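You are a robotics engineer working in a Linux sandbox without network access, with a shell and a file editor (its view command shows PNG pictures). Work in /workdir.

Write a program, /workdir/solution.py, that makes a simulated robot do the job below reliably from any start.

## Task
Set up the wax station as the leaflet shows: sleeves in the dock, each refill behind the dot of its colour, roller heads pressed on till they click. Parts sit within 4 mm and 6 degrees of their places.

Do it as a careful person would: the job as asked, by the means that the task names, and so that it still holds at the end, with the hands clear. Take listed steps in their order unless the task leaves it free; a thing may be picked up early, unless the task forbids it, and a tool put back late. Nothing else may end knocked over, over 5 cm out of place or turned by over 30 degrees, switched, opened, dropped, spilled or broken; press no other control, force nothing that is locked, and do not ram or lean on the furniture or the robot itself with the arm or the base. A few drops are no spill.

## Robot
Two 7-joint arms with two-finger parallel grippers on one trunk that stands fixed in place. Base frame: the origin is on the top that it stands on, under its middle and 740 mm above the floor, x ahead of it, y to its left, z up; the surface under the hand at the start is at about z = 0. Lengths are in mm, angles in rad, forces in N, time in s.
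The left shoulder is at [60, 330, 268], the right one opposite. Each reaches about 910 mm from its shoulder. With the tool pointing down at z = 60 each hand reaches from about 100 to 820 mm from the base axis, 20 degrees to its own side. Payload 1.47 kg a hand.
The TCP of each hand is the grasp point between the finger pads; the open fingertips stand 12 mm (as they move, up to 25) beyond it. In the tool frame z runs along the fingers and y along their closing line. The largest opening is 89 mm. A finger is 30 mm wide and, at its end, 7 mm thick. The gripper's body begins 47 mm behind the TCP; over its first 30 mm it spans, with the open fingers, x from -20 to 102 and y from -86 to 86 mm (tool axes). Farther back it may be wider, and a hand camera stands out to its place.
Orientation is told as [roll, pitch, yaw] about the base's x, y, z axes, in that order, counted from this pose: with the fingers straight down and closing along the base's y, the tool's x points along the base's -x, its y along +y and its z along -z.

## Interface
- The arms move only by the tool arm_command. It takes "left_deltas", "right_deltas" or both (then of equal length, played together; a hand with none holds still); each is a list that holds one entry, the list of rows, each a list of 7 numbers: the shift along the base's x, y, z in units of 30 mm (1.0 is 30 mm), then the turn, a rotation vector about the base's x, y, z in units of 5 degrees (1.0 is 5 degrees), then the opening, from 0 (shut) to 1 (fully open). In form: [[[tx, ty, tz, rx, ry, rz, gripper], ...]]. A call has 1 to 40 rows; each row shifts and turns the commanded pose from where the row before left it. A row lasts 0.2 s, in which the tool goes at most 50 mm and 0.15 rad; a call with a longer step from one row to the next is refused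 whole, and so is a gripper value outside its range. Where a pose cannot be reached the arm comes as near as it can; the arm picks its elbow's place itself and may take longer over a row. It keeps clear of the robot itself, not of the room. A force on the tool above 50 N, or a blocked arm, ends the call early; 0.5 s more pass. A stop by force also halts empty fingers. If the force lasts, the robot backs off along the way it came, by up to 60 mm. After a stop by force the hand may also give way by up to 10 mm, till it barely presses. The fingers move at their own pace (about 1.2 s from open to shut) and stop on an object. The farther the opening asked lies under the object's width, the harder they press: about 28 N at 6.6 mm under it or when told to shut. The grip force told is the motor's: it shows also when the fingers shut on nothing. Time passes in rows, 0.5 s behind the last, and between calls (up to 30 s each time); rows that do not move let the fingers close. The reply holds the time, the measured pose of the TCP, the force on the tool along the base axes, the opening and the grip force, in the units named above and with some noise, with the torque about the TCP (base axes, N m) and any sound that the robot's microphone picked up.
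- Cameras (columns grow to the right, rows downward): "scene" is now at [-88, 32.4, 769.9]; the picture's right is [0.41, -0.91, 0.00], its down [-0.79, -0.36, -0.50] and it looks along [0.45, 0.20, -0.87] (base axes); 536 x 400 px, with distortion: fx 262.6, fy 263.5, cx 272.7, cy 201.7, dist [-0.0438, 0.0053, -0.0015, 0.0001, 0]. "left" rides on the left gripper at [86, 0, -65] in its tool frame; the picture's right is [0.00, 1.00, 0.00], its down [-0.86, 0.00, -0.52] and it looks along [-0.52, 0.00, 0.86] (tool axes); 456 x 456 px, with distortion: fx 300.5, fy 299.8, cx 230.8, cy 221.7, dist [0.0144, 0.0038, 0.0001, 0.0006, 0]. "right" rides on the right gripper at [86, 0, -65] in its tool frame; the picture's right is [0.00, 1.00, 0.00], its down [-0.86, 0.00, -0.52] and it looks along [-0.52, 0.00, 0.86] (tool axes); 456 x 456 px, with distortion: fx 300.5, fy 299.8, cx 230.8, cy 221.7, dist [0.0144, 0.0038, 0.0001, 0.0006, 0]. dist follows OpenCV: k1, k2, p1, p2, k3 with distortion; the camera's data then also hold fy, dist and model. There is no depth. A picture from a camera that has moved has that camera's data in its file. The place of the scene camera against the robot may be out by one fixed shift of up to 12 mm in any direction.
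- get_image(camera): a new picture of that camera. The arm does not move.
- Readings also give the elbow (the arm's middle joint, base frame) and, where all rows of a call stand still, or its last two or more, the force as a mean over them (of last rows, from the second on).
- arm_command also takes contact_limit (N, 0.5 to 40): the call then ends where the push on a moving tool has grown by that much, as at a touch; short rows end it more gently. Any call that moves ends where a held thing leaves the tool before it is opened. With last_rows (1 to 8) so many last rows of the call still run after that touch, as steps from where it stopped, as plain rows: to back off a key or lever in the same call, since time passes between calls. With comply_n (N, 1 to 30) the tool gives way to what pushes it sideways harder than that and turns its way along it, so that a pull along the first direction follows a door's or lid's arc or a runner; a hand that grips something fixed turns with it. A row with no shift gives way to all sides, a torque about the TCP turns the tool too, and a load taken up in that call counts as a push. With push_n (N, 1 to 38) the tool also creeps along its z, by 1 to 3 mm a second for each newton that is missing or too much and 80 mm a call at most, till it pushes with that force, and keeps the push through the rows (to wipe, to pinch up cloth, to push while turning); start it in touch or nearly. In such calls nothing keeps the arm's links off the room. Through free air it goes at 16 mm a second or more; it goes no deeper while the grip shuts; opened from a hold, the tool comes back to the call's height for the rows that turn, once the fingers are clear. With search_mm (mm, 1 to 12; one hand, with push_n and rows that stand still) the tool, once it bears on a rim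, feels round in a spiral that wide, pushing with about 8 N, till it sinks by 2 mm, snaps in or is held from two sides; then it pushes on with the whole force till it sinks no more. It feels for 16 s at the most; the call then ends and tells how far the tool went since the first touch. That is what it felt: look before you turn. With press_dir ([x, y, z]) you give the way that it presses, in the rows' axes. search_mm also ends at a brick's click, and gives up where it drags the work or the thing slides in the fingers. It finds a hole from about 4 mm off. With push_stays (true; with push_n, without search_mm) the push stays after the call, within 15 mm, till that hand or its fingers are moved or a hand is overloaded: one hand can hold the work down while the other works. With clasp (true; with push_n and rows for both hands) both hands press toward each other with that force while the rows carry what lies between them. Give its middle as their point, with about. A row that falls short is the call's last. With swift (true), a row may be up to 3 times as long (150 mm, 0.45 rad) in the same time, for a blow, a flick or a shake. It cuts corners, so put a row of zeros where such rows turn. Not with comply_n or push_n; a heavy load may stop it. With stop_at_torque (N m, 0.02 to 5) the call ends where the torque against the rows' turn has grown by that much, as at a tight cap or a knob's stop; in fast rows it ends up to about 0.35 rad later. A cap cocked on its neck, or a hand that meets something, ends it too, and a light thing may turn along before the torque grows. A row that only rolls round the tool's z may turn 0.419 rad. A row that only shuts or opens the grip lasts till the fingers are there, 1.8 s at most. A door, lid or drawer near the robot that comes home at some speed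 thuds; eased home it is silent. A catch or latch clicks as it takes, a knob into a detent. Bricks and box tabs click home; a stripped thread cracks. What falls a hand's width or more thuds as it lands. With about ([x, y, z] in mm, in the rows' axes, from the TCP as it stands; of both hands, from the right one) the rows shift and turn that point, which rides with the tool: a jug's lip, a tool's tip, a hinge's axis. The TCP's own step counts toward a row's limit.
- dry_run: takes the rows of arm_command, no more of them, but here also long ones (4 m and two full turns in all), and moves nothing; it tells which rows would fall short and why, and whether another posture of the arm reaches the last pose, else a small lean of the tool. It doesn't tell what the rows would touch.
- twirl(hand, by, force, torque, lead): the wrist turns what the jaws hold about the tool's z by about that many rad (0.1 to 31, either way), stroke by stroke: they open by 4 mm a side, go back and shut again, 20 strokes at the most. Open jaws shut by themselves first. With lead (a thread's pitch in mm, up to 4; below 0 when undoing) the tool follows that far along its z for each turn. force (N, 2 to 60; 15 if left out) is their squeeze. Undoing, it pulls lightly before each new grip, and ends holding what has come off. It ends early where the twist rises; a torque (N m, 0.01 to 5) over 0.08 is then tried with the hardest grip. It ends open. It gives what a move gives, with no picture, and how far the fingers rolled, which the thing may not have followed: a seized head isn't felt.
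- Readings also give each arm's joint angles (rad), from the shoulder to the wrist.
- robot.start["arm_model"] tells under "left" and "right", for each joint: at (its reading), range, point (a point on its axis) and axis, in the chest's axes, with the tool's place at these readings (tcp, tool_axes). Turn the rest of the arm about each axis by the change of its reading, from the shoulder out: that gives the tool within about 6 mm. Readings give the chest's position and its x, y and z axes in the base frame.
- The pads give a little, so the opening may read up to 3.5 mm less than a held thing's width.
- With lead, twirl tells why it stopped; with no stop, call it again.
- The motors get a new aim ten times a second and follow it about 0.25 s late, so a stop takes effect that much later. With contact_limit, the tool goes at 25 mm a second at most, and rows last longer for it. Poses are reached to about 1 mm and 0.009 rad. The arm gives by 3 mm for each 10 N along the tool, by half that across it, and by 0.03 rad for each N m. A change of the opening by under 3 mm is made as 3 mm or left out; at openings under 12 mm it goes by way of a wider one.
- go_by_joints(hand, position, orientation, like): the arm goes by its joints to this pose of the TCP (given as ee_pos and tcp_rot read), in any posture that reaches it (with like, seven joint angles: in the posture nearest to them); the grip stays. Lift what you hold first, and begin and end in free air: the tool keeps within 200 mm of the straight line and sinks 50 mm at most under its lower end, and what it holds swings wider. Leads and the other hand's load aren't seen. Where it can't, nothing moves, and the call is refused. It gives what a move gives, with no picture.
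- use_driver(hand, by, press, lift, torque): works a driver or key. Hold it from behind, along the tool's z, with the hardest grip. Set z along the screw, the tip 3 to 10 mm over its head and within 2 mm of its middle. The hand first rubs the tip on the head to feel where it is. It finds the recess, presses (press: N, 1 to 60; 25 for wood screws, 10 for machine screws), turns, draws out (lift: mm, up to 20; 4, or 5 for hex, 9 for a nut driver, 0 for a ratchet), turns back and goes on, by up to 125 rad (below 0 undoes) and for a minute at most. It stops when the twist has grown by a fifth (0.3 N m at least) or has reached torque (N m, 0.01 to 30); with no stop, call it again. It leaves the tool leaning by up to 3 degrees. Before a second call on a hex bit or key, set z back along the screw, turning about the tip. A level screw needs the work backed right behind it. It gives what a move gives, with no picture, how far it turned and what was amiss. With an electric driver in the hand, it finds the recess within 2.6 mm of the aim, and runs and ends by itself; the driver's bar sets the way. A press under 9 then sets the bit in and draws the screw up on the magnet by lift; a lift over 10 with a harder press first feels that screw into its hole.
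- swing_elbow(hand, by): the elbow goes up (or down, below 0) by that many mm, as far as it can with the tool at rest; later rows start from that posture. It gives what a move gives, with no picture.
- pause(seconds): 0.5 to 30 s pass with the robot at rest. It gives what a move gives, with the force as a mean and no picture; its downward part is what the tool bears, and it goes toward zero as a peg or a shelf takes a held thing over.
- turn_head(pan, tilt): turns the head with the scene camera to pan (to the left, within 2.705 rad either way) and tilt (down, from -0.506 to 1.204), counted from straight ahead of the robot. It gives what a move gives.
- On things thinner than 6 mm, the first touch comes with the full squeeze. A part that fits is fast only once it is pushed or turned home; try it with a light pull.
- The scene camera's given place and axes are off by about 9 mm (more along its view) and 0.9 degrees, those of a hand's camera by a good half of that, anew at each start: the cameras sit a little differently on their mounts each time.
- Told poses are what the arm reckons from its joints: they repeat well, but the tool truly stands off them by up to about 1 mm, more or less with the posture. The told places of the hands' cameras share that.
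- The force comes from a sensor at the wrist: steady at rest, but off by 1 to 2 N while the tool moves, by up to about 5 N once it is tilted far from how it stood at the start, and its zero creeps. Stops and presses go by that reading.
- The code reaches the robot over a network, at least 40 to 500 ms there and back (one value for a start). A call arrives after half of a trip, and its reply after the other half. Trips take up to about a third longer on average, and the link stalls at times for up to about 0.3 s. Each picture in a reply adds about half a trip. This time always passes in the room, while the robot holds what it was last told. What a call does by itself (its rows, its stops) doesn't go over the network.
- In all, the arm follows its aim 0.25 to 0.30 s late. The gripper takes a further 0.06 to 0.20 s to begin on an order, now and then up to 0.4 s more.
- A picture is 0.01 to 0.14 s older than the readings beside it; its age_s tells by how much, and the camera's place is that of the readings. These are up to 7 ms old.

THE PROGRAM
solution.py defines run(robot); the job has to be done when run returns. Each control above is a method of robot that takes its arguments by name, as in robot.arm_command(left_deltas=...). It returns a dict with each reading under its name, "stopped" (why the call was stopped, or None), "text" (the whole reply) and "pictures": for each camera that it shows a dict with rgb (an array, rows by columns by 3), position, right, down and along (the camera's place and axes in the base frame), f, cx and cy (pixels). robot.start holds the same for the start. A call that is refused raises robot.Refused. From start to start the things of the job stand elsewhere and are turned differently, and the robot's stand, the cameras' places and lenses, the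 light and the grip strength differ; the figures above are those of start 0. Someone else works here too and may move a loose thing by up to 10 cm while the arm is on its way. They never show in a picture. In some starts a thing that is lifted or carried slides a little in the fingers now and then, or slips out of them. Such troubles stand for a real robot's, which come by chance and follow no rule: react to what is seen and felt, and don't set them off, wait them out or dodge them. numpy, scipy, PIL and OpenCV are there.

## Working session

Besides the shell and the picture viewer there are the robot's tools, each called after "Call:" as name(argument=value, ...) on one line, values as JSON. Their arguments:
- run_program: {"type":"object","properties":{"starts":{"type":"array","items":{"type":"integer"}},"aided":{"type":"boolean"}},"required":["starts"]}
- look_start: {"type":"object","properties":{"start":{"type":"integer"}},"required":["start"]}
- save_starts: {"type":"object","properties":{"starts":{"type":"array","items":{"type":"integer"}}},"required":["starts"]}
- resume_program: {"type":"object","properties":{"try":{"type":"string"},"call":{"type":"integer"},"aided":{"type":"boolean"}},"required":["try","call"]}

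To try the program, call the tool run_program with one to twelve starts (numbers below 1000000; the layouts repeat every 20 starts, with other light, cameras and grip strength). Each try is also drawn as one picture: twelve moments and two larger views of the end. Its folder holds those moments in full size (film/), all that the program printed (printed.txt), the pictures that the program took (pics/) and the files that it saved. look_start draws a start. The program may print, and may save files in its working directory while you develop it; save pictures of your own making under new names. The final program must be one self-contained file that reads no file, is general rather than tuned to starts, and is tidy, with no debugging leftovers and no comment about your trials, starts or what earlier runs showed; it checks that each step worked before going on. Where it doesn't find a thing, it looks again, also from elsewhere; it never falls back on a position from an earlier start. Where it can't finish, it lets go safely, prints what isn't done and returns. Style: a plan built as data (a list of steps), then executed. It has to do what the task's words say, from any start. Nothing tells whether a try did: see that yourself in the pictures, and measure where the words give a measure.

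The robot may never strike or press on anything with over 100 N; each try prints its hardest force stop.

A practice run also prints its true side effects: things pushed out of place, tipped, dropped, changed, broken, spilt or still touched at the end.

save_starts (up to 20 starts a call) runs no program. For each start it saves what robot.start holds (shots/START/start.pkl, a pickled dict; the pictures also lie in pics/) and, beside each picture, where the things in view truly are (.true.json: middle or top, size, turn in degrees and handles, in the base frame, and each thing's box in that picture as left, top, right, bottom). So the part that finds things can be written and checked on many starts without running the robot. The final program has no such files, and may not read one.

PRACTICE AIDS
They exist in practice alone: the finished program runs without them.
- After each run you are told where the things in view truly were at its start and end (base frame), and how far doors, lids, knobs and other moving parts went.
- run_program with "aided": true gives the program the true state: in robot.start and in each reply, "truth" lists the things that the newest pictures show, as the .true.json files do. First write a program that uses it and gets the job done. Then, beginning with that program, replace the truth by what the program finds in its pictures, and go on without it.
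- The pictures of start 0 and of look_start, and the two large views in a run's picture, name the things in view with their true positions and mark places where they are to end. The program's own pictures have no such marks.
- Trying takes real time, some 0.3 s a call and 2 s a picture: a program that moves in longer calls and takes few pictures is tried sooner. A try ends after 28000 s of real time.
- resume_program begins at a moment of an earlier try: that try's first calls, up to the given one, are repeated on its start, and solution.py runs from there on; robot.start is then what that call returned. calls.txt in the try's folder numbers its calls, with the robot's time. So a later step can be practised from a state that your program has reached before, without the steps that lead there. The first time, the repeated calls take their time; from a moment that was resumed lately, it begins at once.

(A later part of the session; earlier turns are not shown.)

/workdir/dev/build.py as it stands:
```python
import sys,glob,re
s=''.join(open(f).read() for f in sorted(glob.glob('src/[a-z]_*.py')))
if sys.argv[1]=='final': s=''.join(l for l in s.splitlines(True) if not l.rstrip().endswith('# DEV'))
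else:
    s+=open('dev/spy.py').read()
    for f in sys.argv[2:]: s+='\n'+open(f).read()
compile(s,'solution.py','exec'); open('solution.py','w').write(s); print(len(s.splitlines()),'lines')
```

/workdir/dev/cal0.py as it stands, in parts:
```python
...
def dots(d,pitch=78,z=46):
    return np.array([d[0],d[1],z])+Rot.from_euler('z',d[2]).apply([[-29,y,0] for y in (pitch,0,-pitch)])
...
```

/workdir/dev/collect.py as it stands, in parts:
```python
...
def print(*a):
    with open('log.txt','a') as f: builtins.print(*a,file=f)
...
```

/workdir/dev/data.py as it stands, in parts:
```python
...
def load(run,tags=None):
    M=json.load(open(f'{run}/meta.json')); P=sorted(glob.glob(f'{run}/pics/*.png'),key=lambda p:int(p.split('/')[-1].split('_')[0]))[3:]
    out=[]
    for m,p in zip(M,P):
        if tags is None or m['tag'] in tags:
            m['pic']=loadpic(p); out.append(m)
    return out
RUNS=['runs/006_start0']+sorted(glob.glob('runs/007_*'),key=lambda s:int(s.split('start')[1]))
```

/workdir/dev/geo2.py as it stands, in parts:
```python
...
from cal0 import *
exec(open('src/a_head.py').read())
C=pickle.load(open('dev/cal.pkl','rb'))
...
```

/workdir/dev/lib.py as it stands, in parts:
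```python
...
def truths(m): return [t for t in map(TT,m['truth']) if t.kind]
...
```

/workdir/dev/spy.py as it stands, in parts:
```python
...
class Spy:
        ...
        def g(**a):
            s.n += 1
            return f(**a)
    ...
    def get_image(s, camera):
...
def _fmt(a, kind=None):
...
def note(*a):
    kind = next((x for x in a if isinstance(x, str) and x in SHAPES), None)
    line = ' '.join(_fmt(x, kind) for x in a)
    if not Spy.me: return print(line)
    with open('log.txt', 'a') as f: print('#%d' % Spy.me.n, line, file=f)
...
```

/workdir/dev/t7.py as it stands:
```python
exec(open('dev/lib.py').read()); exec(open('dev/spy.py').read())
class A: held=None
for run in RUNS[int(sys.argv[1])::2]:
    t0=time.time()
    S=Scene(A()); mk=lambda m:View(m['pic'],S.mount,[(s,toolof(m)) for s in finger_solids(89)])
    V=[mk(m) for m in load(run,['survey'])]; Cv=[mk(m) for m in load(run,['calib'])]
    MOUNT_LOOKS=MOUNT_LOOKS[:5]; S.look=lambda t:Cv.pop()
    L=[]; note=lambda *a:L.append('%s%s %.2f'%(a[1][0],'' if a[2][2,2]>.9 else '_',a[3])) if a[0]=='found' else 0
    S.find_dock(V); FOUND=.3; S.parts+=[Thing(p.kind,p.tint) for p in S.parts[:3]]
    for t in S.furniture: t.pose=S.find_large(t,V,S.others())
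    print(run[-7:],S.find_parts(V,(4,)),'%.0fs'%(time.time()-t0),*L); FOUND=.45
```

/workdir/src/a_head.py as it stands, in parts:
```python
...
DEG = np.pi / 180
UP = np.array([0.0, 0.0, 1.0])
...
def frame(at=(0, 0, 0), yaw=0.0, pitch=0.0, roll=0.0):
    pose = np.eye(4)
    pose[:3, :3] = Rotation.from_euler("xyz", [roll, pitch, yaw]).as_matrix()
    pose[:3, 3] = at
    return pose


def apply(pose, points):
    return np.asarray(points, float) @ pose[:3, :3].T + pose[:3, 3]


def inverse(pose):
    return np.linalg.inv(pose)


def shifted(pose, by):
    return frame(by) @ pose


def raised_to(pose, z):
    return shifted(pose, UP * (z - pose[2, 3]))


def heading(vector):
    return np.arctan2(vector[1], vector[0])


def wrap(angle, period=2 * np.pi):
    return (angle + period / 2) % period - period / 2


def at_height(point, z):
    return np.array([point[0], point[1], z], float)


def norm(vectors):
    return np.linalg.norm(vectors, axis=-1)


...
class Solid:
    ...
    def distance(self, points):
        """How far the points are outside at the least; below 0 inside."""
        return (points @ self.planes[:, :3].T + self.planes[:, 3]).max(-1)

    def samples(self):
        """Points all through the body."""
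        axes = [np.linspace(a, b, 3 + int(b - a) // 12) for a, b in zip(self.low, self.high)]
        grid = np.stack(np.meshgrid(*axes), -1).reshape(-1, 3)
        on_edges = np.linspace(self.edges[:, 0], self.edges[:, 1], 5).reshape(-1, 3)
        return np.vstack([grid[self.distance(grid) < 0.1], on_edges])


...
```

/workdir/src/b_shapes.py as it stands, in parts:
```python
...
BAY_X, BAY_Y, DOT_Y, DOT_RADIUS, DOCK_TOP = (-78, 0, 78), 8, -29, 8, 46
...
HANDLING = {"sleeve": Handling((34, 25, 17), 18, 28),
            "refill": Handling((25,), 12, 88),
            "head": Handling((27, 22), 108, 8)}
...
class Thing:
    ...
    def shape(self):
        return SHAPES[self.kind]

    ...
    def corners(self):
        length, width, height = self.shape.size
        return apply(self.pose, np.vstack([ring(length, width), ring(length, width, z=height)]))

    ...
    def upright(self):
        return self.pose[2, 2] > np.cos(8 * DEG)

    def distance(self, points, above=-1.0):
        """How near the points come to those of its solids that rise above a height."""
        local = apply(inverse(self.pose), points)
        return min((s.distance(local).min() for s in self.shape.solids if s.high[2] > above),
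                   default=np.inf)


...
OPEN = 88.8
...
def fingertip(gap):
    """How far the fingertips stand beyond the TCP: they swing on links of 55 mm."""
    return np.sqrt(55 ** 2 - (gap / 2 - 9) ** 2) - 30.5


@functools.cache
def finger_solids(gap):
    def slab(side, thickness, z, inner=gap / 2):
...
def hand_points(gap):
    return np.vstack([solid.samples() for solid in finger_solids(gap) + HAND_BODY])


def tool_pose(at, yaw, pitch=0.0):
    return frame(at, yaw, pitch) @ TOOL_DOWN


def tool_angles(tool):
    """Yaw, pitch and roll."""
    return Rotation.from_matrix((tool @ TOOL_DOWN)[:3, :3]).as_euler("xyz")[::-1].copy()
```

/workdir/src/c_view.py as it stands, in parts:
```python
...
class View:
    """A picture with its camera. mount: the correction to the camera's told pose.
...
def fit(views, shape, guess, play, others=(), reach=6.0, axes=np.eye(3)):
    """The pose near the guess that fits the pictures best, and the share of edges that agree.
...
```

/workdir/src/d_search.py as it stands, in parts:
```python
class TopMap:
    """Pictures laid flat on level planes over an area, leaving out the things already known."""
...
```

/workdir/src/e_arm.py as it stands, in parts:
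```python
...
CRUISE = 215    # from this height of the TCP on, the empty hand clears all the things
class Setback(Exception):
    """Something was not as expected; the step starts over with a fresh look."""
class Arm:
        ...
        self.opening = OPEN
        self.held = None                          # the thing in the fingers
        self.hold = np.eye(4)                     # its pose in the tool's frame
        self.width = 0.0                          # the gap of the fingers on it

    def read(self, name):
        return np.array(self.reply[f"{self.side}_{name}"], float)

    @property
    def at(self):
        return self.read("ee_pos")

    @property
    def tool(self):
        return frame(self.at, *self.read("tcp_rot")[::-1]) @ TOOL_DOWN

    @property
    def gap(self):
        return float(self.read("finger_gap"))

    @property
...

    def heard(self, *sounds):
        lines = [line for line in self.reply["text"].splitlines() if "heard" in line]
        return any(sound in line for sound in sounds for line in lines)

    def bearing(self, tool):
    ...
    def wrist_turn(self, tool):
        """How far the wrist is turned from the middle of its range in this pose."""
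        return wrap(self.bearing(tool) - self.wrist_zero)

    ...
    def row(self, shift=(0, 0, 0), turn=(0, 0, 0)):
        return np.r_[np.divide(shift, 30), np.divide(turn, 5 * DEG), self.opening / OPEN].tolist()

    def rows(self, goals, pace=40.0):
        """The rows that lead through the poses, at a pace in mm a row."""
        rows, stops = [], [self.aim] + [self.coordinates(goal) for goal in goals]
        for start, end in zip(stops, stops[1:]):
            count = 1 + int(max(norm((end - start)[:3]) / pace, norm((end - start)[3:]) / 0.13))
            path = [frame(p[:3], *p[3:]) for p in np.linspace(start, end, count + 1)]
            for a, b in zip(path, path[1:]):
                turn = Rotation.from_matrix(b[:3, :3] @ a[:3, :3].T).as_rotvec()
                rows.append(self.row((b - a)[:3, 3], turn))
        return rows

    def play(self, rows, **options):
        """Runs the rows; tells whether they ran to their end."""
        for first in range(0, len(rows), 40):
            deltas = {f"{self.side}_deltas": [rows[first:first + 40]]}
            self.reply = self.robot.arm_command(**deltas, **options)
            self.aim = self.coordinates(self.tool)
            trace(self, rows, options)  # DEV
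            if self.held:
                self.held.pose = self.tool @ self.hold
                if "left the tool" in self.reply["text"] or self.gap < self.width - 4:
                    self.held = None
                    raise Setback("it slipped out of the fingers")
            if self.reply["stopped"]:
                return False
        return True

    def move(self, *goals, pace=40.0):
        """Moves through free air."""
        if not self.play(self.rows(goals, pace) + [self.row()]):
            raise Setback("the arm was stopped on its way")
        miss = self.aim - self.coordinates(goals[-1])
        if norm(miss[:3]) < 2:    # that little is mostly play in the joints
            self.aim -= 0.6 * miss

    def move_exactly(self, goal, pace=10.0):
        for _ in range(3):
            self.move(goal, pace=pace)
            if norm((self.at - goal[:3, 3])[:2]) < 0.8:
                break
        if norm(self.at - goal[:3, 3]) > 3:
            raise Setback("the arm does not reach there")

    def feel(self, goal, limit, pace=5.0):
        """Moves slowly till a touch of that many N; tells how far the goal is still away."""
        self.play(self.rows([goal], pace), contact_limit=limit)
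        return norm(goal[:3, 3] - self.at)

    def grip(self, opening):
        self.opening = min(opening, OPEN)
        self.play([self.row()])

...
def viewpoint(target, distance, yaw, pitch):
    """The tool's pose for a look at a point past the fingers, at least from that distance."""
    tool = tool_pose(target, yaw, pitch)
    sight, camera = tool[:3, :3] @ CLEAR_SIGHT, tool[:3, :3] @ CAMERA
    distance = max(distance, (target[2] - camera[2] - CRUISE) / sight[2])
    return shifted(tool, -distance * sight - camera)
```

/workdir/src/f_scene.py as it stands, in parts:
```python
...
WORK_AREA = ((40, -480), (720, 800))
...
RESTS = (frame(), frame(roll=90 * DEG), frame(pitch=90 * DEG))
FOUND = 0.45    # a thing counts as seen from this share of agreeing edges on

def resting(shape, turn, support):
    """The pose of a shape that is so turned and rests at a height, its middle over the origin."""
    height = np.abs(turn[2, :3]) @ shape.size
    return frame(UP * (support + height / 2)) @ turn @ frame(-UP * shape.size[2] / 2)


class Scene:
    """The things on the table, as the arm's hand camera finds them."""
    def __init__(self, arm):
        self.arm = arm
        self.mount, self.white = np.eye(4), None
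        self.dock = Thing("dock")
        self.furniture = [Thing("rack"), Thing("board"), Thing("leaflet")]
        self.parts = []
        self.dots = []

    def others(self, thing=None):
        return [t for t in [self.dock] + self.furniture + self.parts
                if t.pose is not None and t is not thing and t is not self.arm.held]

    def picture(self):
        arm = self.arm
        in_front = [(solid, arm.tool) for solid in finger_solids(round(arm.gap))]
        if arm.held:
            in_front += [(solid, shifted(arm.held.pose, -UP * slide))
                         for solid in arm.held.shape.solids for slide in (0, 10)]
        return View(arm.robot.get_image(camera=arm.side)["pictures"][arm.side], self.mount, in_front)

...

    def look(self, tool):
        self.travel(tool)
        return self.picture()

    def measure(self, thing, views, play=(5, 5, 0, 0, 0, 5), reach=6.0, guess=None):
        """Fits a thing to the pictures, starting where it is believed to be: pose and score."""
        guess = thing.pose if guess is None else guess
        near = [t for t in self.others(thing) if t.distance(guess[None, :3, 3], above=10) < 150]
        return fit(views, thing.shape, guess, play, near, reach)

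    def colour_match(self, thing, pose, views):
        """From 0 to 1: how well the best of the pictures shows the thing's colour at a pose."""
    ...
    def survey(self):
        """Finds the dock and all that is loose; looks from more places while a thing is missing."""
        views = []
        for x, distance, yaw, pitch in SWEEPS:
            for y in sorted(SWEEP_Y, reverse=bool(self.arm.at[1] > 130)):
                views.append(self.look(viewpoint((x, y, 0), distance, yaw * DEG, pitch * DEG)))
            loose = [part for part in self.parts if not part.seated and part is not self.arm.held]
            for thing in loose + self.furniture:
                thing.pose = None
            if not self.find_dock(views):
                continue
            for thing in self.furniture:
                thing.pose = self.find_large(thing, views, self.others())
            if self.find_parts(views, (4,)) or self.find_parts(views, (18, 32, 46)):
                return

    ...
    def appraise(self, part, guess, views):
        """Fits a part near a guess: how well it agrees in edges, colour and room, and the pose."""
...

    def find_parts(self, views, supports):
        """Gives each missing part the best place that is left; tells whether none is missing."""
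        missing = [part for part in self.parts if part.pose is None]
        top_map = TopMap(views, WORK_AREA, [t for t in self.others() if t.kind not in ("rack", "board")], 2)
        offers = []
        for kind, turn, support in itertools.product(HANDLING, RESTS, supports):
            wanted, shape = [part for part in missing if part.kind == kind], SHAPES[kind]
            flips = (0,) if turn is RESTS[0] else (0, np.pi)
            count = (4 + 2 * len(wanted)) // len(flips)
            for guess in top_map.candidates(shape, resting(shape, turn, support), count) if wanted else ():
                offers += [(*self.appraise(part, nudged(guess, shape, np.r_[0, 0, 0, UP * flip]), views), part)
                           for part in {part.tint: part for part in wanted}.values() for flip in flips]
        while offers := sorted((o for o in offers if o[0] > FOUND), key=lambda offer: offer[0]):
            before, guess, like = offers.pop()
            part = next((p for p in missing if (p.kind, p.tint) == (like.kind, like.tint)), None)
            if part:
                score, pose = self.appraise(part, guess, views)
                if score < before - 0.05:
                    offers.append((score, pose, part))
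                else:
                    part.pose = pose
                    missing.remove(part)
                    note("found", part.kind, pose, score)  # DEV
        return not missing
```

View /workdir/pics/a.png

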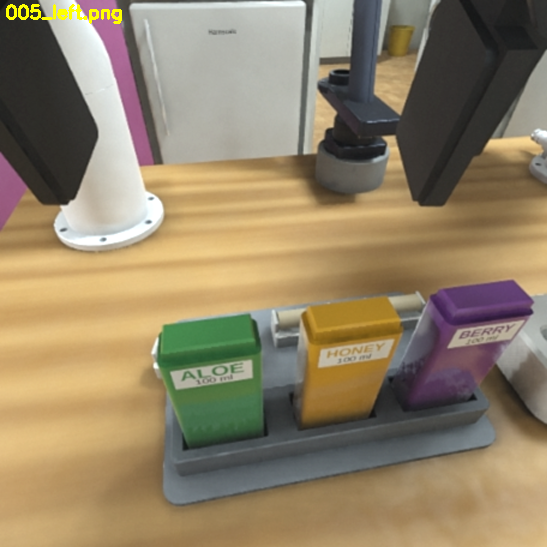

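```bash
cd /workdir && cat > src/g_grasp.py <<'E'


# ---------------------------------------------------------------- choosing grasps

WRIST_RANGE = 135 * DEG
# Places between the robot and the dock at which a part may be set down, if they are free.
SPARE_SPOTS = sorted(itertools.product((130, 170, 210), range(-150, 151, 50)), key=lambda s: abs(s[1]))


@dataclass
class Grasp:
    hold: np.ndarray        # the part's pose in the tool's frame
    width: float            # of the part between the fingers
    cost: float
    opening: float = 0.0    # of the fingers on their way in and out

    def tool(self, pose):
        return pose @ inverse(self.hold)


def top_grasps(part):
    """The grasps with which a part can be put into its seat."""
    length, width, height = part.shape.size
    for quarter, (rank, depth), aside in itertools.product(
            range(4), enumerate(HANDLING[part.kind].depths), (0, 6, -6, 12, -12)):
        across = length if quarter % 2 else width
        tool = tool_pose(UP * (height - depth + fingertip(across)), quarter * 90 * DEG)
        yield Grasp(inverse(tool @ frame((aside, 0, 0))), across, rank + 6 * (quarter % 2) + abs(aside))


def slanted_grasps(part, slants):
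    """Grasps round the middle, the hand at these angles to the part's upright axis."""
    length, width, height = part.shape.size
    middle = UP * height * (0.35 if part.kind == "head" else 0.62)
    for quarter, (rank, slant), past in itertools.product(range(4), enumerate(slants), (12, 8, 4, 0, -4)):
        across = length if quarter % 2 else width
        tool = tool_pose(middle, quarter * 90 * DEG, -slant * DEG)
        yield Grasp(inverse(backed_off(tool, fingertip(across) - past)), across, rank - past / 2)


class Planner:
    """Chooses grasps, and places to set parts down, for which the hand has room."""
    RAISING_SLANTS = (55, 45, 30)
    OTHER_SLANTS = (90, -90, 125, 180)

    def __init__(self, arm, scene):
        self.arm, self.scene = arm, scene

    def room(self, part, pose, grasp):
        """The fingers' best clearance on their way in, and the opening that gives it."""
        tool = grasp.tool(pose)
        floor = Thing(part.kind, pose=pose).corners[:, 2].min()
        if (tool[2, 2] > -0.4 or abs(tool[2, 1]) > 0.4 or abs(self.arm.wrist_turn(tool)) > WRIST_RANGE
                or apply(tool, hand_points(grasp.width))[:, 2].min() < floor + 2):
            return -np.inf, 0
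        best = -np.inf, 0
        for play in (8, 6, 4, 2.5):
            opening = round(grasp.width + 2 * play)
            if play > best[0]:
                points = np.vstack([apply(backed_off(tool, way), hand_points(opening)) for way in (0, 45)])
                free = min(t.distance(points, above=floor + 4) for t in self.scene.others(part))
                best = max(best, (min(play, free), opening))
        return best

    def usable(self, part, pose, grasps):
        """Those of the grasps that have room with the part at this pose, the best first."""
        found = []
        for grasp in grasps:
            room, opening = self.room(part, pose, grasp)
            if room > 1:
                cost = grasp.cost + 20 / room + abs(self.arm.wrist_turn(grasp.tool(pose)) + 0.5)
                found.append(Grasp(grasp.hold, grasp.width, cost, opening))
        return sorted(found, key=lambda grasp: grasp.cost)

    def for_seat(self, part, seat):
        """The best grasp, the half turn (or none) in the seat, and the opening to let go with."""
        for grasp in self.usable(part, part.pose, top_grasps(part)):
            ends = [(end.cost, turn, end.opening) for turn in (0, np.pi)
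                    for end in self.usable(part, seat @ frame(yaw=turn), [grasp])]
            if ends:
                return grasp, frame(yaw=min(ends)[1]), min(ends)[2]
        return None

    def spare_places(self, part, turn):
        """Poses of the part, so turned, on free table."""
        for (x, y), yaw in itertools.product(SPARE_SPOTS, np.arange(0, 360, 30) * DEG):
            pose = frame((x, y, 0), yaw) @ resting(part.shape, turn, 0)
            body = apply(pose, part.shape.solids[0].samples())
            if all(t.distance(body) > 30 for t in self.scene.others(part)):
                yield pose

    def reached(self, part, pose, grasps):
        return (g for g in self.usable(part, pose, grasps)[:4] if self.arm.reaches(g.tool(pose)))

    def places_for(self, part, grasp, pitch):
        """Spare places for a part that is so held, with the hand at this pitch."""
        turn = tool_pose((0, 0, 0), 0, pitch) @ grasp.hold
        return (pose for pose in self.spare_places(part, shifted(turn, -turn[:3, 3]))
                if self.room(part, pose, grasp)[0] >= 8)

    def to_stand_up(self, part):
        """A grasp and a place that stand a fallen part up, or else lay it where that can be done."""
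        raising = list(slanted_grasps(part, self.RAISING_SLANTS))
        for grasp in self.reached(part, part.pose, raising):
            pitch = tool_angles(inverse(grasp.hold))[1]
            if part.kind == "head":    # the camera needs the room, and a head tips back by itself
                pitch = max(pitch, -25 * DEG)
            for pose in self.places_for(part, grasp, pitch):
                if self.arm.reaches(grasp.tool(pose)):
                    return grasp, pose
        for grasp in self.reached(part, part.pose, [*slanted_grasps(part, self.OTHER_SLANTS), *raising]):
            axis = grasp.hold[:3, 2]
            for pose in self.places_for(part, grasp, wrap(np.arctan2(axis[2], axis[0]), np.pi)):
                if any(self.reached(part, pose, raising)) and self.arm.reaches(grasp.tool(pose)):
                    return grasp, pose
        raise Setback(f"the hand has no room to take the {part.kind}")
E
rm src/g_work.py; cat > src/h_work.py <<'E'


# ---------------------------------------------------------------- the work

TRIES = 8
RIM_OFFSETS = ((0, 0), (0, 0), (2, 0), (-2, 0), (0, 2), (0, -2), (4, 0), (-4, 0))
HARDEST_PRESS = 41


@dataclass
class Step:
    """Put a part of this kind into, or onto, what stands in this bay."""
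    kind: str
    bay: int
    after: "Step" = None    # the step that brings the thing that takes the part
    part: Thing = None      # the part, once it is seen to sit there

    def __str__(self):
        return f"{self.kind} in bay {self.bay + 1}"


class Worker:
    def __init__(self, robot):
        self.arm, self.idle_arm = Arm(robot, "left"), Arm(robot, "right")
        self.scene = Scene(self.arm)
        self.planner = Planner(self.arm, self.scene)
        self.troubles = (Setback, robot.Refused)
        self.surveyed = False

    def do(self, step):
        """Does one step; tells what stood in the way if it can't be done."""
        if step.after and not step.after.part:
            return f"there is no {step.after}"
        for _ in range(TRIES):
            try:
                if not self.surveyed:
                    self.clear_hands()
                    self.scene.survey()
                    self.surveyed = True
                return self.attempt(step)
            except self.troubles as trouble:
                reason, self.surveyed = str(trouble), False
                note("SETBACK", step, reason)  # DEV
        return reason

    def attempt(self, step):
        note("STEP", step)  # DEV
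        scene = self.scene
        if not scene.parts:
            raise Setback("the dock was not found")
        parts = [p for p in scene.parts if p.kind == step.kind and not p.seated
                 and (p.kind != "refill" or p.tint == scene.dots[step.bay])]
        lost = [part for part in parts if part.pose is None]
        if lost and self.confirm(lost[0], step, clicked=False):
            return
        part = self.easiest([part for part in parts if part.pose is not None], step)
        half_turn, opening = self.fetch(part, step)
        clicked = self.insert(step, half_turn)
        self.release(opening)
        if not self.confirm(part, step, clicked):
            raise Setback(f"the {part.kind} does not sit in its place")

    def seat(self, step):
        """The pose of the step's part once it is home."""
        lift = UP * HANDLING[step.kind].seat
        if step.after:
            return step.after.part.pose @ frame(lift)
        return self.scene.dock.pose @ frame(lift + [BAY_X[step.bay], BAY_Y, 0])

    def easiest(self, parts, step):
        """The part to take: one that is in the seat's way, or else the one with the best grasp."""
        def cost(part):
            if norm((part.middle - self.seat(step)[:3, 3])[:2]) < 60:
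                return -np.inf
            way = self.planner.for_seat(part, self.seat(step))
            return way[0].cost if way else np.inf

        if not parts:
            raise Setback(f"the {step.kind} was not found")
        return min(parts, key=cost)

    def fetch(self, part, step):
        """Takes a part by its top, standing it up first if it has fallen."""
        for _ in range(4):
            views = self.scene.inspect(part)
            way = self.planner.for_seat(part, self.seat(step))
            if way:
                self.take(part, way[0], views)
                return way[1:]
            grasp, place = self.planner.to_stand_up(part)
            note("  STANDUP", part.kind, part.pose, tool_angles(grasp.tool(part.pose)) / DEG, place, tool_angles(grasp.tool(place)) / DEG)  # DEV
            self.take(part, grasp, views)
            self.set_down(place)
        raise Setback(f"the {part.kind} does not stay upright")

    def take(self, part, grasp, views):
        """Looks once more from just before the part, grips it, checks the hold and lifts it."""
        arm, scene = self.arm, self.scene
        arm.opening = grasp.opening
        last_look = scene.look(backed_off(grasp.tool(part.pose), 48))
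        note("  hover", part.kind, *scene.measure(part, [last_look], (2, 2, 2, 0, 0, 2)))  # DEV
        if scene.measure(part, [last_look], (2, 2, 2, 0, 0, 2))[1] < STILL_THERE:
            raise Setback(f"the {part.kind} is no longer where it was")
        tilt = 0 if part.upright else 3
        part.pose = scene.measure(part, views + [last_look], (3, 3, 3, tilt, tilt, 3))[0]
        tool = grasp.tool(part.pose)
        note("  grasp", part.kind, part.pose, grasp.width, grasp.opening, grasp.cost, grasp.hold[:3, 3])  # DEV
        arm.move_exactly(backed_off(tool, 38))
        if arm.feel(tool, 6) > 3:
            raise Setback(f"the fingers met something at the {part.kind}")
        arm.grip(0)
        arm.hold = shifted(grasp.hold, (inverse(arm.tool) @ tool)[:3, 3] * [1, 0, 1])
        seen, score = fit([scene.picture()], part.shape, arm.tool @ arm.hold, (4, 0.5, 0.5, 0, 0, 0.5),
                          axes=arm.tool[:3, :3])
        off = (inverse(arm.tool) @ seen - arm.hold)[0, 3]
        note("  gripped", part.kind, arm.gap, off, score)  # DEV
        if abs(arm.gap - grasp.width) > 3.5 or abs(off) > 4 or score < 0.25:
            arm.grip(grasp.opening)
            raise Setback(f"the fingers did not get the {part.kind} right")
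        arm.held, arm.width = part, arm.gap
        arm.move(raised_to(arm.tool, max(CRUISE, arm.at[2] + 30)), pace=15)

    def insert(self, step, half_turn):
        """Measures the seat and lowers the held part in, trying beside it if it meets the rim.
        A head is pressed on; tells whether that clicked."""
        arm, scene, entry = self.arm, self.scene, HANDLING[step.kind].entry
        base = step.after.part if step.after else scene.dock

        def over_seat(height, aside=(0, 0)):
            tool = self.seat(step) @ half_turn @ inverse(arm.hold) @ frame((*aside, 0))
            return shifted(tool, UP * height)

        def way_left():
            return arm.at[2] - over_seat(0)[2, 3]

        for offset in RIM_OFFSETS:
            view = scene.look(raised_to(over_seat(0, (-55, 0)), scene.safe_height()))
            pose, score = scene.measure(base, [view], (4, 4, 0, 0, 0, 2), reach=5)
            note("  base", base.kind, pose, score, (pose - base.pose)[:2, 3])  # DEV
            if score < FOUND:
                scene.survey()
                continue
            base.pose = pose
            scene.travel(over_seat(entry + 22))
            scene.measure_slide()
            arm.move_exactly(over_seat(entry + 9, offset))
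            arm.feel(over_seat(-8, offset), 10, pace=2 if step.kind == "head" else 5)
            note("  INSERT", step, offset, "left", way_left(), arm.read("wrist_force"))  # DEV
            if step.kind == "head" and way_left() < entry - 0.5:
                if self.press():
                    return True
                scene.measure_slide()
            if way_left() < 0.7 * entry:
                return False
            arm.move(over_seat(entry + 22, offset), pace=10)
        raise Setback(f"the {step.kind} does not go in")

    def press(self):
        """Pushes straight down, harder and harder, and eases off; tells whether it clicked."""
        arm, line = self.arm, self.arm.at
        for _ in range(25):
            if arm.clicked or arm.push > HARDEST_PRESS or arm.at[2] < line[2] - 11:
                break
            if not arm.play([arm.row(at_height(line - arm.at, -2))]):
                break
        clicked = arm.clicked
        note("  PRESS", clicked, arm.at - line, arm.read("wrist_force"))  # DEV
        for _ in range(8):
            if arm.push > 5:
                arm.play([arm.row(at_height(line - arm.at, min(0.4 * arm.push, 7)))])
        return clicked

    def release(self, opening):
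        """Opens the fingers and draws them out along their length."""
        self.arm.held = None
        self.arm.grip(opening)
        self.arm.move(backed_off(self.arm.tool, 50), pace=15)

    def confirm(self, part, step, clicked):
        """Looks whether the part sits in its seat. A head that has not clicked is pressed again,
        with the fingertips on its roller."""
        arm, scene, seat = self.arm, self.scene, self.seat(step)
        along_dock = heading(scene.dock.pose[:, 0]) + np.pi
        part.pose = scene.find_at(part, seat, along_dock)
        if part.pose is not None and part.kind == "head" and not clicked:
            note("  FINGERTIPS")  # DEV
            arm.grip(0)
            touch = tool_pose(part.top + UP * fingertip(0), along_dock)
            scene.travel(backed_off(touch, 20))
            arm.move_exactly(backed_off(touch, 10))
            arm.feel(backed_off(touch, -8), 6, pace=2)
            self.press()
            part.pose = scene.find_at(part, seat, along_dock)
        if part.pose is None or abs(part.pose[2, 3] - seat[2, 3]) > 2.2:
            return False
        part.pose, part.seated, step.part = raised_to(part.pose, seat[2, 3]), True, part
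        return True

    def set_down(self, place):
        """Lowers the held part till it touches the table, and lets go."""
        arm = self.arm
        tool = place @ inverse(arm.hold)
        self.scene.travel(shifted(tool, UP * 25))
        arm.feel(shifted(tool, -UP * 5), 4, pace=2)
        self.release(arm.width + 16)

    def clear_hands(self):
        """Sets down what is still held, and takes both hands away from the things."""
        arm = self.arm
        if arm.held:
            grasp = Grasp(arm.hold, round(arm.width), 0)
            places = self.planner.places_for(arm.held, grasp, tool_angles(arm.tool)[1])
            self.set_down(next((pose for pose in places if arm.reaches(grasp.tool(pose))),
                               raised_to(arm.held.pose, 0)))
        elif arm.at[2] < CRUISE - 5:
            self.release(max(arm.opening, arm.gap + 4))
        self.idle_arm.travel(tool_pose((260, -600, 340), 0), height=340)
        arm.move(raised_to(arm.tool, 330))

    def withdraw(self):
        try:
            self.clear_hands()
            self.scene.travel(tool_pose((260, 330, 330), 90 * DEG))
        except self.troubles as trouble:
            print(f"Not done: taking the hands away, because {trouble}.")


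def make_plan():
    """The leaflet's order: all sleeves, then all refills, then all heads."""
    sleeves = [Step("sleeve", bay) for bay in range(len(BAY_X))]
    refills = [Step("refill", step.bay, after=step) for step in sleeves]
    heads = [Step("head", step.bay, after=step) for step in refills]
    return sleeves + refills + heads


def run(robot):
    robot = Spy(robot)  # DEV
    worker = Worker(robot)
    robot.worker = worker  # DEV
    for step in make_plan():
        reason = worker.do(step)
        if reason:
            print(f"Not done: {step}, because {reason}.")
    worker.withdraw()
E
python3 - <<'E'
s=open('src/a_head.py').read()
s=s.replace('''def heading(''','''def backed_off(tool, way):
    return tool @ frame((0, 0, -way))


def heading(''').replace("    def samples(self):","    @functools.cache\n    def samples(self):")
open('src/a_head.py','w').write(s)

s=open('src/b_shapes.py').read()
s=s.replace("""        return min((s.distance(local).min() for s in self.shape.solids if s.high[2] > above),
                   default=np.inf)""","""        return min((solid.distance(local).min() for solid in self.shape.solids
                    if apply(self.pose, solid.edges)[..., 2].max() > above), default=np.inf)""").replace("np.cos(8 * DEG)","np.cos(2 * DEG)")
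open('src/b_shapes.py','w').write(s)

s=open('src/e_arm.py').read()
s=s.replace('''    def heard(self, *sounds):
        lines = [line for line in self.reply["text"].splitlines() if "heard" in line]
        return any(sound in line for sound in sounds for line in lines)
''','''    @property
    def clicked(self):
        heard = [line for line in self.reply["text"].splitlines() if "heard" in line]
        return any("snap" in line or "click" in line for line in heard)
''')
s=s.replace('''    def play(self''','''    def reaches(self, tool):
        """Whether the arm could come to this pose from above, along the fingers."""
        before = backed_off(tool, 48)
        rows = self.rows([raised_to(self.tool, 280), raised_to(before, 280), before, tool], 100, 0.3)
        return "fall short" not in self.robot.dry_run(**{f"{self.side}_deltas": [rows]})["text"]

    def play(self''').replace("def rows(self, goals, pace=40.0):","def rows(self, goals, pace, swing=0.13):").replace("/ 0.13))","/ swing))").replace("at a pace in mm a row.","each of at most pace mm and swing rad.")
open('src/e_arm.py','w').write(s)

s=open('src/f_scene.py').read()
a=s.index("    def picture(self)"); b=s.index("    def look(self")
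s=s[:a]+'''    def picture(self, past_held=True):
        arm = self.arm
        in_front = [(solid, arm.tool) for solid in finger_solids(round(arm.gap))]
        if arm.held and past_held:
            in_front += [(solid, shifted(arm.held.pose, -UP * slide))
                         for solid in arm.held.shape.solids for slide in (0, 10)]
        return View(arm.robot.get_image(camera=arm.side)["pictures"][arm.side], self.mount, in_front)

    def safe_height(self, *tools):
        """The TCP's height at which the hand, turned like these, and what it holds clear the parts."""
        arm = self.arm
        hang = [tool[2, 3] - apply(tool, hand_points(0))[:, 2].min() for tool in (arm.tool, *tools)]
        if arm.held:
            hang.append(norm(arm.held.corners - arm.at).max() + 5)
        tallest = max([DOCK_TOP] + [t.top[2] for t in self.others() if t in self.parts])
        return max(CRUISE, tallest + 22 + max(hang))

    def travel(self, goal):
        """Takes the hand there over all the things; feels its way down while a part is lost."""
        arm, height = self.arm, self.safe_height(goal)
        if goal[2, 3] > height - 10 or all(part.pose is not None for part in self.parts):
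            arm.travel(goal, height)
        else:
            arm.travel(raised_to(goal, height), height)
            if arm.feel(goal, 6) > 5:
                raise Setback("something is in the way")

'''+s[b:]
s=s.replace('''        views = []
        for x, distance''','''        views, self.close_looks = self.close_looks, []
        if not self.arm.held:
            self.arm.opening = OPEN
        for x, distance''').replace("        self.dots = []\n","        self.dots = []           # the tint of each bay's dot\n        self.close_looks = []    # pictures of a place where a part turned out not to be\n")
s=s.replace("FOUND = 0.45    # a thing counts as seen from this share of agreeing edges on","FOUND, STILL_THERE = 0.45, 0.4    # the shares of agreeing edges from which a thing counts as such")
s=s.replace("def find_parts(self, views, supports):","def find_parts(self, views, supports, area=WORK_AREA):").replace("top_map = TopMap(views, WORK_AREA,","top_map = TopMap(views, area,")
s=s.replace('''        missing = [part for part in self.parts if part.pose is None]
        top_map''','''        missing = [part for part in parts if part.pose is None]
        top_map''').replace("def find_parts(self, views,","def find_parts(self, parts, views,").replace("self.find_parts(views, (4,)) or self.find_parts(views, (18, 32, 46))","self.find_parts(loose, views, (4,)) or self.find_parts(loose, views, (18, 32, 46))")
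s+='''
    def inspect(self, part):
        """Measures a loose part from near by, searching round it if need be; gives the pictures."""
        arm, top, foot = self.arm, part.top, part.corners[:, 2].min()
        arm.opening = OPEN
        slanting = heading(part.pose[:, 0 if abs(part.pose[2, 0]) < 0.7 else 1]) + np.arange(1, 8, 2) * 45 * DEG
        tools = sorted((viewpoint(top, 190, yaw, 15 * DEG) for yaw in slanting),
                       key=lambda tool: abs(arm.wrist_turn(tool)))
        views = [self.look(tools[0])]
        score, pose = self.appraise(part, part.pose, views)
        note("  near", part.kind, pose, score)  # DEV
        if part.upright and score > FOUND + 0.1:
            part.pose = pose
            return views
        views.append(self.look(viewpoint(top, 190, tool_angles(tools[1])[0], -5 * DEG)))
        part.pose = None
        if not self.find_parts([part], views, {4, max(4, round(foot / 14) * 14)}, (top[:2] - 110, top[:2] + 110)):
            self.close_looks = views
            raise Setback(f"the {part.kind} is not where it was seen")
        return views

    def find_at(self, part, seat, yaw):
        """The pose of a part in or just over its seat, seen from two places or more; else None."""
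        self.arm.move(raised_to(self.arm.tool, max(self.arm.at[2], CRUISE)))
        self.arm.opening = OPEN
        over = at_height(seat[:3, 3], CRUISE + 10)
        for turn in (0, 45 * DEG):
            views = [self.look(tool_pose(over, yaw + turn) @ frame((aside, 0, 0))) for aside in (0, -60)]
            pose, score = max((self.measure(part, views, (3, 3, 3, 0, 0, 3), 4, shifted(seat, UP * lift))
                               for lift in (0, 4, 8)), key=lambda found: found[1])
            note("  CHECK", part.kind, pose, (pose - seat)[:3, 3], score, self.colour_match(part, pose, views))  # DEV
            if score > FOUND and (part.kind != "refill" or self.colour_match(part, pose, views) > 0.3):
                return pose
        return None
'''
open('src/f_scene.py','w').write(s)
s=open('dev/t7.py').read().replace("S.find_parts(V,","S.find_parts(S.parts,V,");open('dev/t7.py','w').write(s)
E
cat > dev/t9.py <<'E'
exec(open('dev/lib.py').read()); exec(open('dev/spy.py').read())
class R:
    start=pickle.load(open('shots/0/start.pkl','rb')); n=0
    def dry_run(s,**k): R.n+=1; assert len(k['left_deltas'][0])<=40; return dict(text='')
arm=Arm(R(),'left'); S=Scene(arm); P=Planner(arm,S)
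for run in RUNS[3:]:
    T=list({(t.name,*t.t['centre']):t for m in load(run,['survey']) for t in truths(m)}.values())
    S.dock.pose=[t.pose for t in T if t.kind=='dock'][0]; S.furniture=[Thing(t.kind,pose=t.pose) for t in T if t.kind in('rack','board','leaflet')]; S.parts=[Thing(t.kind,pose=t.pose) for t in T if t.kind in HANDLING]
    t0=time.time(); o=[]
    for p in sorted(S.parts,key=lambda p:p.kind):
        w=P.for_seat(p,S.dock.pose@frame((0,8,dict(sleeve=18,refill=30,head=138)[p.kind]))); o.append(f"{p.kind[0]}:{w[0].width}/{w[0].opening}/{w[0].cost:.0f}" if w else None)
    print(run[-7:],*o,'%.1fs'%(time.time()-t0))
for k in HANDLING:
    p=[p for p in S.parts if p.kind==k][0]; old=p.pose
    for turn in RESTS[1:]:
        for y in (0,2,4):
            p.pose=frame((420,-300,0),y)@resting(p.shape,turn,0); t0=time.time(); R.n=0
            try: g,pl=P.to_stand_up(p); print(k,y,tool_angles(g.tool(p.pose))/DEG,g.width,g.cost.round(1),_fmt(pl),tool_angles(g.tool(pl))/DEG,R.n,'%.1fs'%(time.time()-t0))
            except Setback as e: print(k,y,e)
    p.pose=old
E
python3 dev/t9.py
```

```text
_start3 h:51/67/10 h:51/67/10 h:51/67/10 r:23/39/3 r:23/39/3 r:23/39/3 s:38/54/3 s:38/54/4 s:38/54/3 12.8s
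_start4 h:51/67/10 h:51/67/10 h:51/67/10 r:23/39/3 r:23/39/3 r:23/39/3 s:38/54/4 s:38/50/4 s:38/54/3 13.4s
_start7 h:51/63/11 h:51/63/11 h:51/67/10 r:23/39/3 r:23/39/3 r:23/39/3 s:38/54/3 s:38/54/4 s:38/54/3 12.1s
start10 h:51/67/10 h:51/67/10 h:25/41/7 r:23/39/3 r:23/39/3 r:23/39/3 s:38/54/4 s:38/54/3 s:38/54/4 12.6s
start11 h:51/67/10 h:51/67/10 h:51/67/10 r:23/39/3 r:23/39/3 r:23/39/3 s:38/54/4 s:38/54/4 s:38/54/3 11.2s
start12 h:51/67/10 h:51/67/10 h:51/67/10 r:23/39/3 r:23/39/3 r:23/39/3 s:38/54/4 s:38/54/3 s:38/54/4 12.0s
start14 h:51/67/10 h:51/67/10 h:51/67/10 r:23/39/3 r:23/39/3 r:23/39/3 s:38/54/4 s:62/78/10 s:38/54/4 15.6s
start16 h:51/67/10 h:51/67/10 h:51/67/10 r:23/39/3 r:23/39/3 r:23/39/3 s:38/54/4 s:38/54/3 s:38/54/4 13.2s
start17 h:51/67/10 h:51/67/9 h:51/67/9 r:23/39/3 r:23/39/3 r:23/39/3 s:38/54/3 s:38/54/4 s:38/54/4 13.1s
start18 h:51/67/10 h:25/41/4 h:51/67/10 r:23/39/3 r:23/39/3 r:23/39/3 s:38/54/3 s:38/50/4 s:38/54/3 12.7s
sleeve 0 [90.  0.  0.] 62 -2.3 <180.0 -0.0 19.0 y-90.0 t90> [ 0.  0. -0.] 3 0.5s
sleeve 2 [24.59 35.   -0.  ] 62 -0.5 <130.0 0.0 0.0 y90.0 t0> [ -0. -55.   0.] 2 0.3s
sleeve 4 [139.18   0.    -0.  ] 62 -2.5 <80.0 0.0 19.0 y90.0 t90> [0. 0. 0.] 3 3.4s
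sleeve 0 [ 0. 35.  0.] 38 -2.1 <130.0 0.0 0.0 y0.0 t0> [  0. -55.   0.] 2 0.4s
sleeve 2 [114.59   0.     0.  ] 38 -2.9 <80.0 0.0 31.0 y0.0 t90> [0. 0. 0.] 3 3.9s
sleeve 4 [-130.82   60.      0.  ] 38 6.7 <130.0 0.0 0.0 y0.0 t0> [  0. -30.   0.] 2 1.3s
refill 0 [90.  0.  0.] 49 -0.3 <188.0 -0.0 11.5 y-90.0 t90> [ 0.  0. -0.] 3 0.2s
refill 2 [24.59 35.   -0.  ] 49 3.5 <130.0 0.0 0.0 y90.0 t0> [ -0. -55.   0.] 2 0.1s
refill 4 [139.18   0.    -0.  ] 49 -0.5 <72.0 0.0 11.5 y90.0 t90> [0. 0. 0.] 3 0.9s
refill 0 [ 0. 35.  0.] 23 -2.1 <130.0 0.0 0.0 y0.0 t0> [  0. -55.   0.] 2 0.4s
refill 2 [114.59   0.     0.  ] 23 -2.9 <72.0 0.0 24.5 y0.0 t90> [0. 0. 0.] 3 3.9s
refill 4 [-130.82   60.      0.  ] 23 5.2 <130.0 0.0 0.0 y0.0 t0> [  0. -30.   0.] 2 1.3s
head 0 [90.  0.  0.] 51 -0.3 <145.0 -0.0 12.5 y-90.0 t90> [ 0.  0. -0.] 3 0.2s
head 2 [24.59 35.   -0.  ] 51 3.5 <122.5 0.0 6.3 y90.0 t30> [ -0. -25.   0.] 2 0.1s
head 4 [139.18   0.    -0.  ] 51 -0.5 <115.0 0.0 12.5 y90.0 t90> [0. 0. 0.] 3 0.9s
head 0 [ 0. 35.  0.] 25 -2.1 <122.5 0.0 12.8 y0.0 t30> [  0. -25.   0.] 2 0.5s
head 2 [114.59   0.     0.  ] 25 -2.9 <115.0 0.0 25.5 y0.0 t90> [0. 0. 0.] 3 4.1s
head 4 [-130.82   35.      0.  ] 25 7.2 <122.5 0.0 12.8 y0.0 t30> [  0. -25.   0.] 3 1.7s
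```

```bash
cd /workdir && python3 - <<'E'
s=open('src/g_grasp.py').read()
a=s.index("        found = []\n"); b=s.index("    def for_seat")
s=s[:a]+'''        found = []
        for grasp in sorted(grasps, key=lambda grasp: grasp.cost):
            while found and found[0].cost <= grasp.cost:
                yield found.pop(0)
            room, opening = self.room(part, pose, grasp)
            if room > 1:
                cost = grasp.cost + 20 * (1 / room - 1 / 8) + abs(self.arm.wrist_turn(grasp.tool(pose)) + 0.5)
                found.append(Grasp(grasp.hold, grasp.width, cost, opening))
                found.sort(key=lambda grasp: grasp.cost)
        yield from found

'''+s[b:]
s=s.replace("        return (g for g in self.usable(part, pose, grasps)[:4] if self.arm.reaches(g.tool(pose)))","        best = itertools.islice(self.usable(part, pose, grasps), 5)\n        return (grasp for grasp in best if self.arm.reaches(grasp.tool(pose)))")
open('src/g_grasp.py','w').write(s)
s=open('src/f_scene.py').read()
s+='''
    def measure_slide(self):
        """Looks how far the held part has slid up or down between the fingers."""
        arm, part, view = self.arm, self.arm.held, self.picture(past_held=False)
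        pose, score = max((fit([view], part.shape, shifted(part.pose, -UP * slide), (0.5, 0.5, 2, 0, 0, 0.5),
                               reach=3, axes=arm.tool[:3, :3]) for slide in range(-12, 19, 3)),
                          key=lambda found: found[1])
        note("  slide", (pose - part.pose)[:3, 3], score, part.kind, raised_to(part.pose, pose[2, 3]))  # DEV
        if score > STILL_THERE:
            part.pose = raised_to(part.pose, pose[2, 3])
            arm.hold = inverse(arm.tool) @ part.pose
'''
open('src/f_scene.py','w').write(s)
E
python3 dev/t9.py | sed -n '1,2p;11,13p'; python3 dev/build.py final;  python3 dev/build.py dev && python3 -c "import solution"; python3 -m pyflakes solution.py 2>&1 | head
cat > dev/sum.py <<'E'
import sys,glob,re,numpy as np
np.set_printoptions(suppress=True,precision=2,linewidth=200)
S={}
def add(k,v): S.setdefault(k,[]).append(v)
F=r'(-?[\d.]+)'
for f in sorted(sum((glob.glob(f'runs/{a}_*/log.txt') for a in sys.argv[1:]),[])):
    ev=[]
    for l in open(f):
        w=l.split(); e=re.search(r'err (\S+) (\S+) (\S+) y(\S+)\)',l); e=[float(x) for x in e.groups()] if e else []
        if w[1] in('near','hover','found'): add(w[1]+' '+w[2],[float(w[-1])])
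        if w[1]=='large': add('large '+w[2],[max(eval(l[l.rindex('['):]))])
        if w[1]=='calib': add('calib',[float(w[2]),float(w[3])])
        if w[1]=='gripped': add('gripped '+w[2],[float(x) for x in w[3:]])
        if w[1]=='grasp' and e: add('grasp '+w[2],e)
        if w[1]=='base': add('base '+w[2],[float(w[-3])]+e[:2])
        if w[1]=='slide': add('slide '+w[6],[float(w[4][:-1]),float(w[5])]+e[2:3])
        if w[1]=='INSERT': add('left '+w[2],[float(w[w.index('left')+1])])
        if w[1]=='PRESS': add('press',[float(w[-1][:-1]),float(w[5][:-1])])
        if w[1]=='CHECK': add('check '+w[2],[float(w[-3][:-1]),float(w[-2]),float(w[-1])])
        if w[1] in('SETBACK','STANDUP','FINGERTIPS') or w[1]=='!' and "['heard: snap']" not in l or 'PRESS False' in l or w[1]=='INSERT' and float(w[w.index('left')+1])>7: ev.append(' '.join(w)[:150])
    print(f.split('/')[1],*ev[:14],sep='\n    ' if ev else '')
for k,v in sorted(S.items()):
    n=min(map(len,v)); v=np.array([x[:n] for x in v]); print(k,len(v),' | '.join(' '.join('%.2f'%x for x in c) for c in np.percentile(v,[0,5,50,100],axis=0).T))
E
```

```text
_start3 h:51/67/7 h:51/67/7 h:51/67/7 r:23/39/0 r:23/39/0 r:23/39/0 s:38/54/1 s:38/54/1 s:38/54/1 3.4s
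_start4 h:51/67/7 h:51/67/7 h:51/67/7 r:23/39/0 r:23/39/0 r:23/39/0 s:38/54/1 s:38/50/1 s:38/54/1 3.4s
sleeve 0 [90.  0.  0.] 62 -4.8 <180.0 -0.0 19.0 y-90.0 t90> [ 0.  0. -0.] 3 0.2s
sleeve 2 [24.59 35.   -0.  ] 62 -3.0 <130.0 0.0 0.0 y90.0 t0> [ -0. -55.   0.] 2 0.1s
sleeve 4 [139.18   0.    -0.  ] 62 -5.0 <80.0 0.0 19.0 y90.0 t90> [0. 0. 0.] 3 1.5s
1172 lines
1239 lines
python3.13: No module named pyflakes
```

Call:
run_program(starts=[14,3], aided=true)

```text
start 14: the program ran to its end; ended at 766 s after 453 calls; force stops 0; side effects: none; picture: runs/013_start14/film.png
truly, at the start (base frame, mm): wax heater dock middle [347.0, 172.0, 23.0], turned -83.0 degrees; heater sleeve middle [320.0, 558.0, 56.0], turned -90.0 degrees; honey wax refill middle [360.0, -90.0, 66.0], turned -90.0 degrees; heater sleeve middle [314.0, 492.0, 56.0], turned -176.0 degrees; aloe wax refill middle [360.0, -162.0, 66.0], turned -90.0 degrees; heater sleeve middle [320.0, 382.0, 56.0], turned -90.0 degrees; berry wax refill middle [360.0, -18.0, 66.0], turned -90.0 degrees; roller head middle [280.0, -10.0, 21.0], turned -90.0 degrees; roller head middle [280.0, -90.0, 21.0], turned -90.0 degrees; roller head middle [280.0, -170.0, 21.0], turned -90.0 degrees; wax refill board middle [320.0, -90.0, 15.0], turned -90.0 degrees; wax station leaflet middle [560.0, 278.0, 133.0], turned -100.0 degrees
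truly, at the end (base frame, mm): wax heater dock middle [347.0, 172.0, 23.0], turned -83.0 degrees; heater sleeve middle [356.0, 172.0, 68.0], turned 97.0 degrees; honey wax refill middle [360.0, -80.0, 71.0], turned -90.0 degrees; heater sleeve middle [364.0, 96.0, 68.0], turned 97.0 degrees; aloe wax refill middle [355.0, 173.0, 88.0], turned -83.0 degrees; heater sleeve middle [347.0, 250.0, 68.0], turned -84.0 degrees; berry wax refill middle [363.0, 97.0, 88.0], turned -83.0 degrees; roller head middle [327.0, -11.0, 21.0], turned -92.0 degrees; roller head middle [363.0, 97.0, 153.0], turned 96.0 degrees; roller head middle [355.0, 173.0, 153.0], turned -84.0 degrees; heater sleeve board middle [320.0, 470.0, 3.0], turned -90.0 degrees; wax station leaflet middle [560.0, 278.0, 133.0], turned -100.0 degrees
Not done: refill in bay 1, because the fingers did not get the refill right.
Not done: head in bay 1, because there is no refill in bay 1.

start 3: the program ran to its end; ended at 669 s after 351 calls; force stops 0; side effects: none; picture: runs/013_start3/film.png
truly, at the start (base frame, mm): wax heater dock middle [335.0, 175.0, 23.0], turned -79.0 degrees; heater sleeve middle [306.0, 563.0, 56.0], turned 151.0 degrees; honey wax refill middle [369.0, -100.0, 66.0], turned -85.0 degrees; heater sleeve middle [320.0, 470.0, 56.0], turned -90.0 degrees; aloe wax refill middle [375.0, -172.0, 66.0], turned -85.0 degrees; heater sleeve middle [317.0, 369.0, 56.0], turned 11.0 degrees; berry wax refill middle [363.0, -29.0, 66.0], turned -85.0 degrees; roller head middle [282.0, -28.0, 21.0], turned -85.0 degrees; roller head middle [289.0, -107.0, 21.0], turned -85.0 degrees; roller head middle [296.0, -187.0, 21.0], turned -85.0 degrees;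 wax station leaflet middle [558.0, 188.0, 133.0], turned -91.0 degrees; wax refill board middle [329.0, -104.0, 15.0], turned -85.0 degrees
truly, at the end (base frame, mm): wax heater dock middle [336.0, 175.0, 23.0], turned -79.0 degrees; heater sleeve middle [329.0, 254.0, 68.0], turned 101.0 degrees; honey wax refill middle [328.0, 254.0, 88.0], turned -79.0 degrees; heater sleeve middle [359.0, 100.0, 68.0], turned -79.0 degrees; aloe wax refill middle [343.0, 177.0, 88.0], turned -79.0 degrees; heater sleeve middle [343.0, 177.0, 68.0], turned -79.0 degrees; berry wax refill middle [359.0, 100.0, 88.0], turned -79.0 degrees; roller head middle [328.0, 254.0, 153.0], turned -80.0 degrees; roller head middle [343.0, 177.0, 153.0], turned -80.0 degrees; roller head middle [359.0, 100.0, 153.0], turned -79.0 degrees; heater sleeve board middle [320.0, 470.0, 3.0], turned -90.0 degrees; wax station leaflet middle [558.0, 188.0, 133.0], turned -91.0 degrees
```

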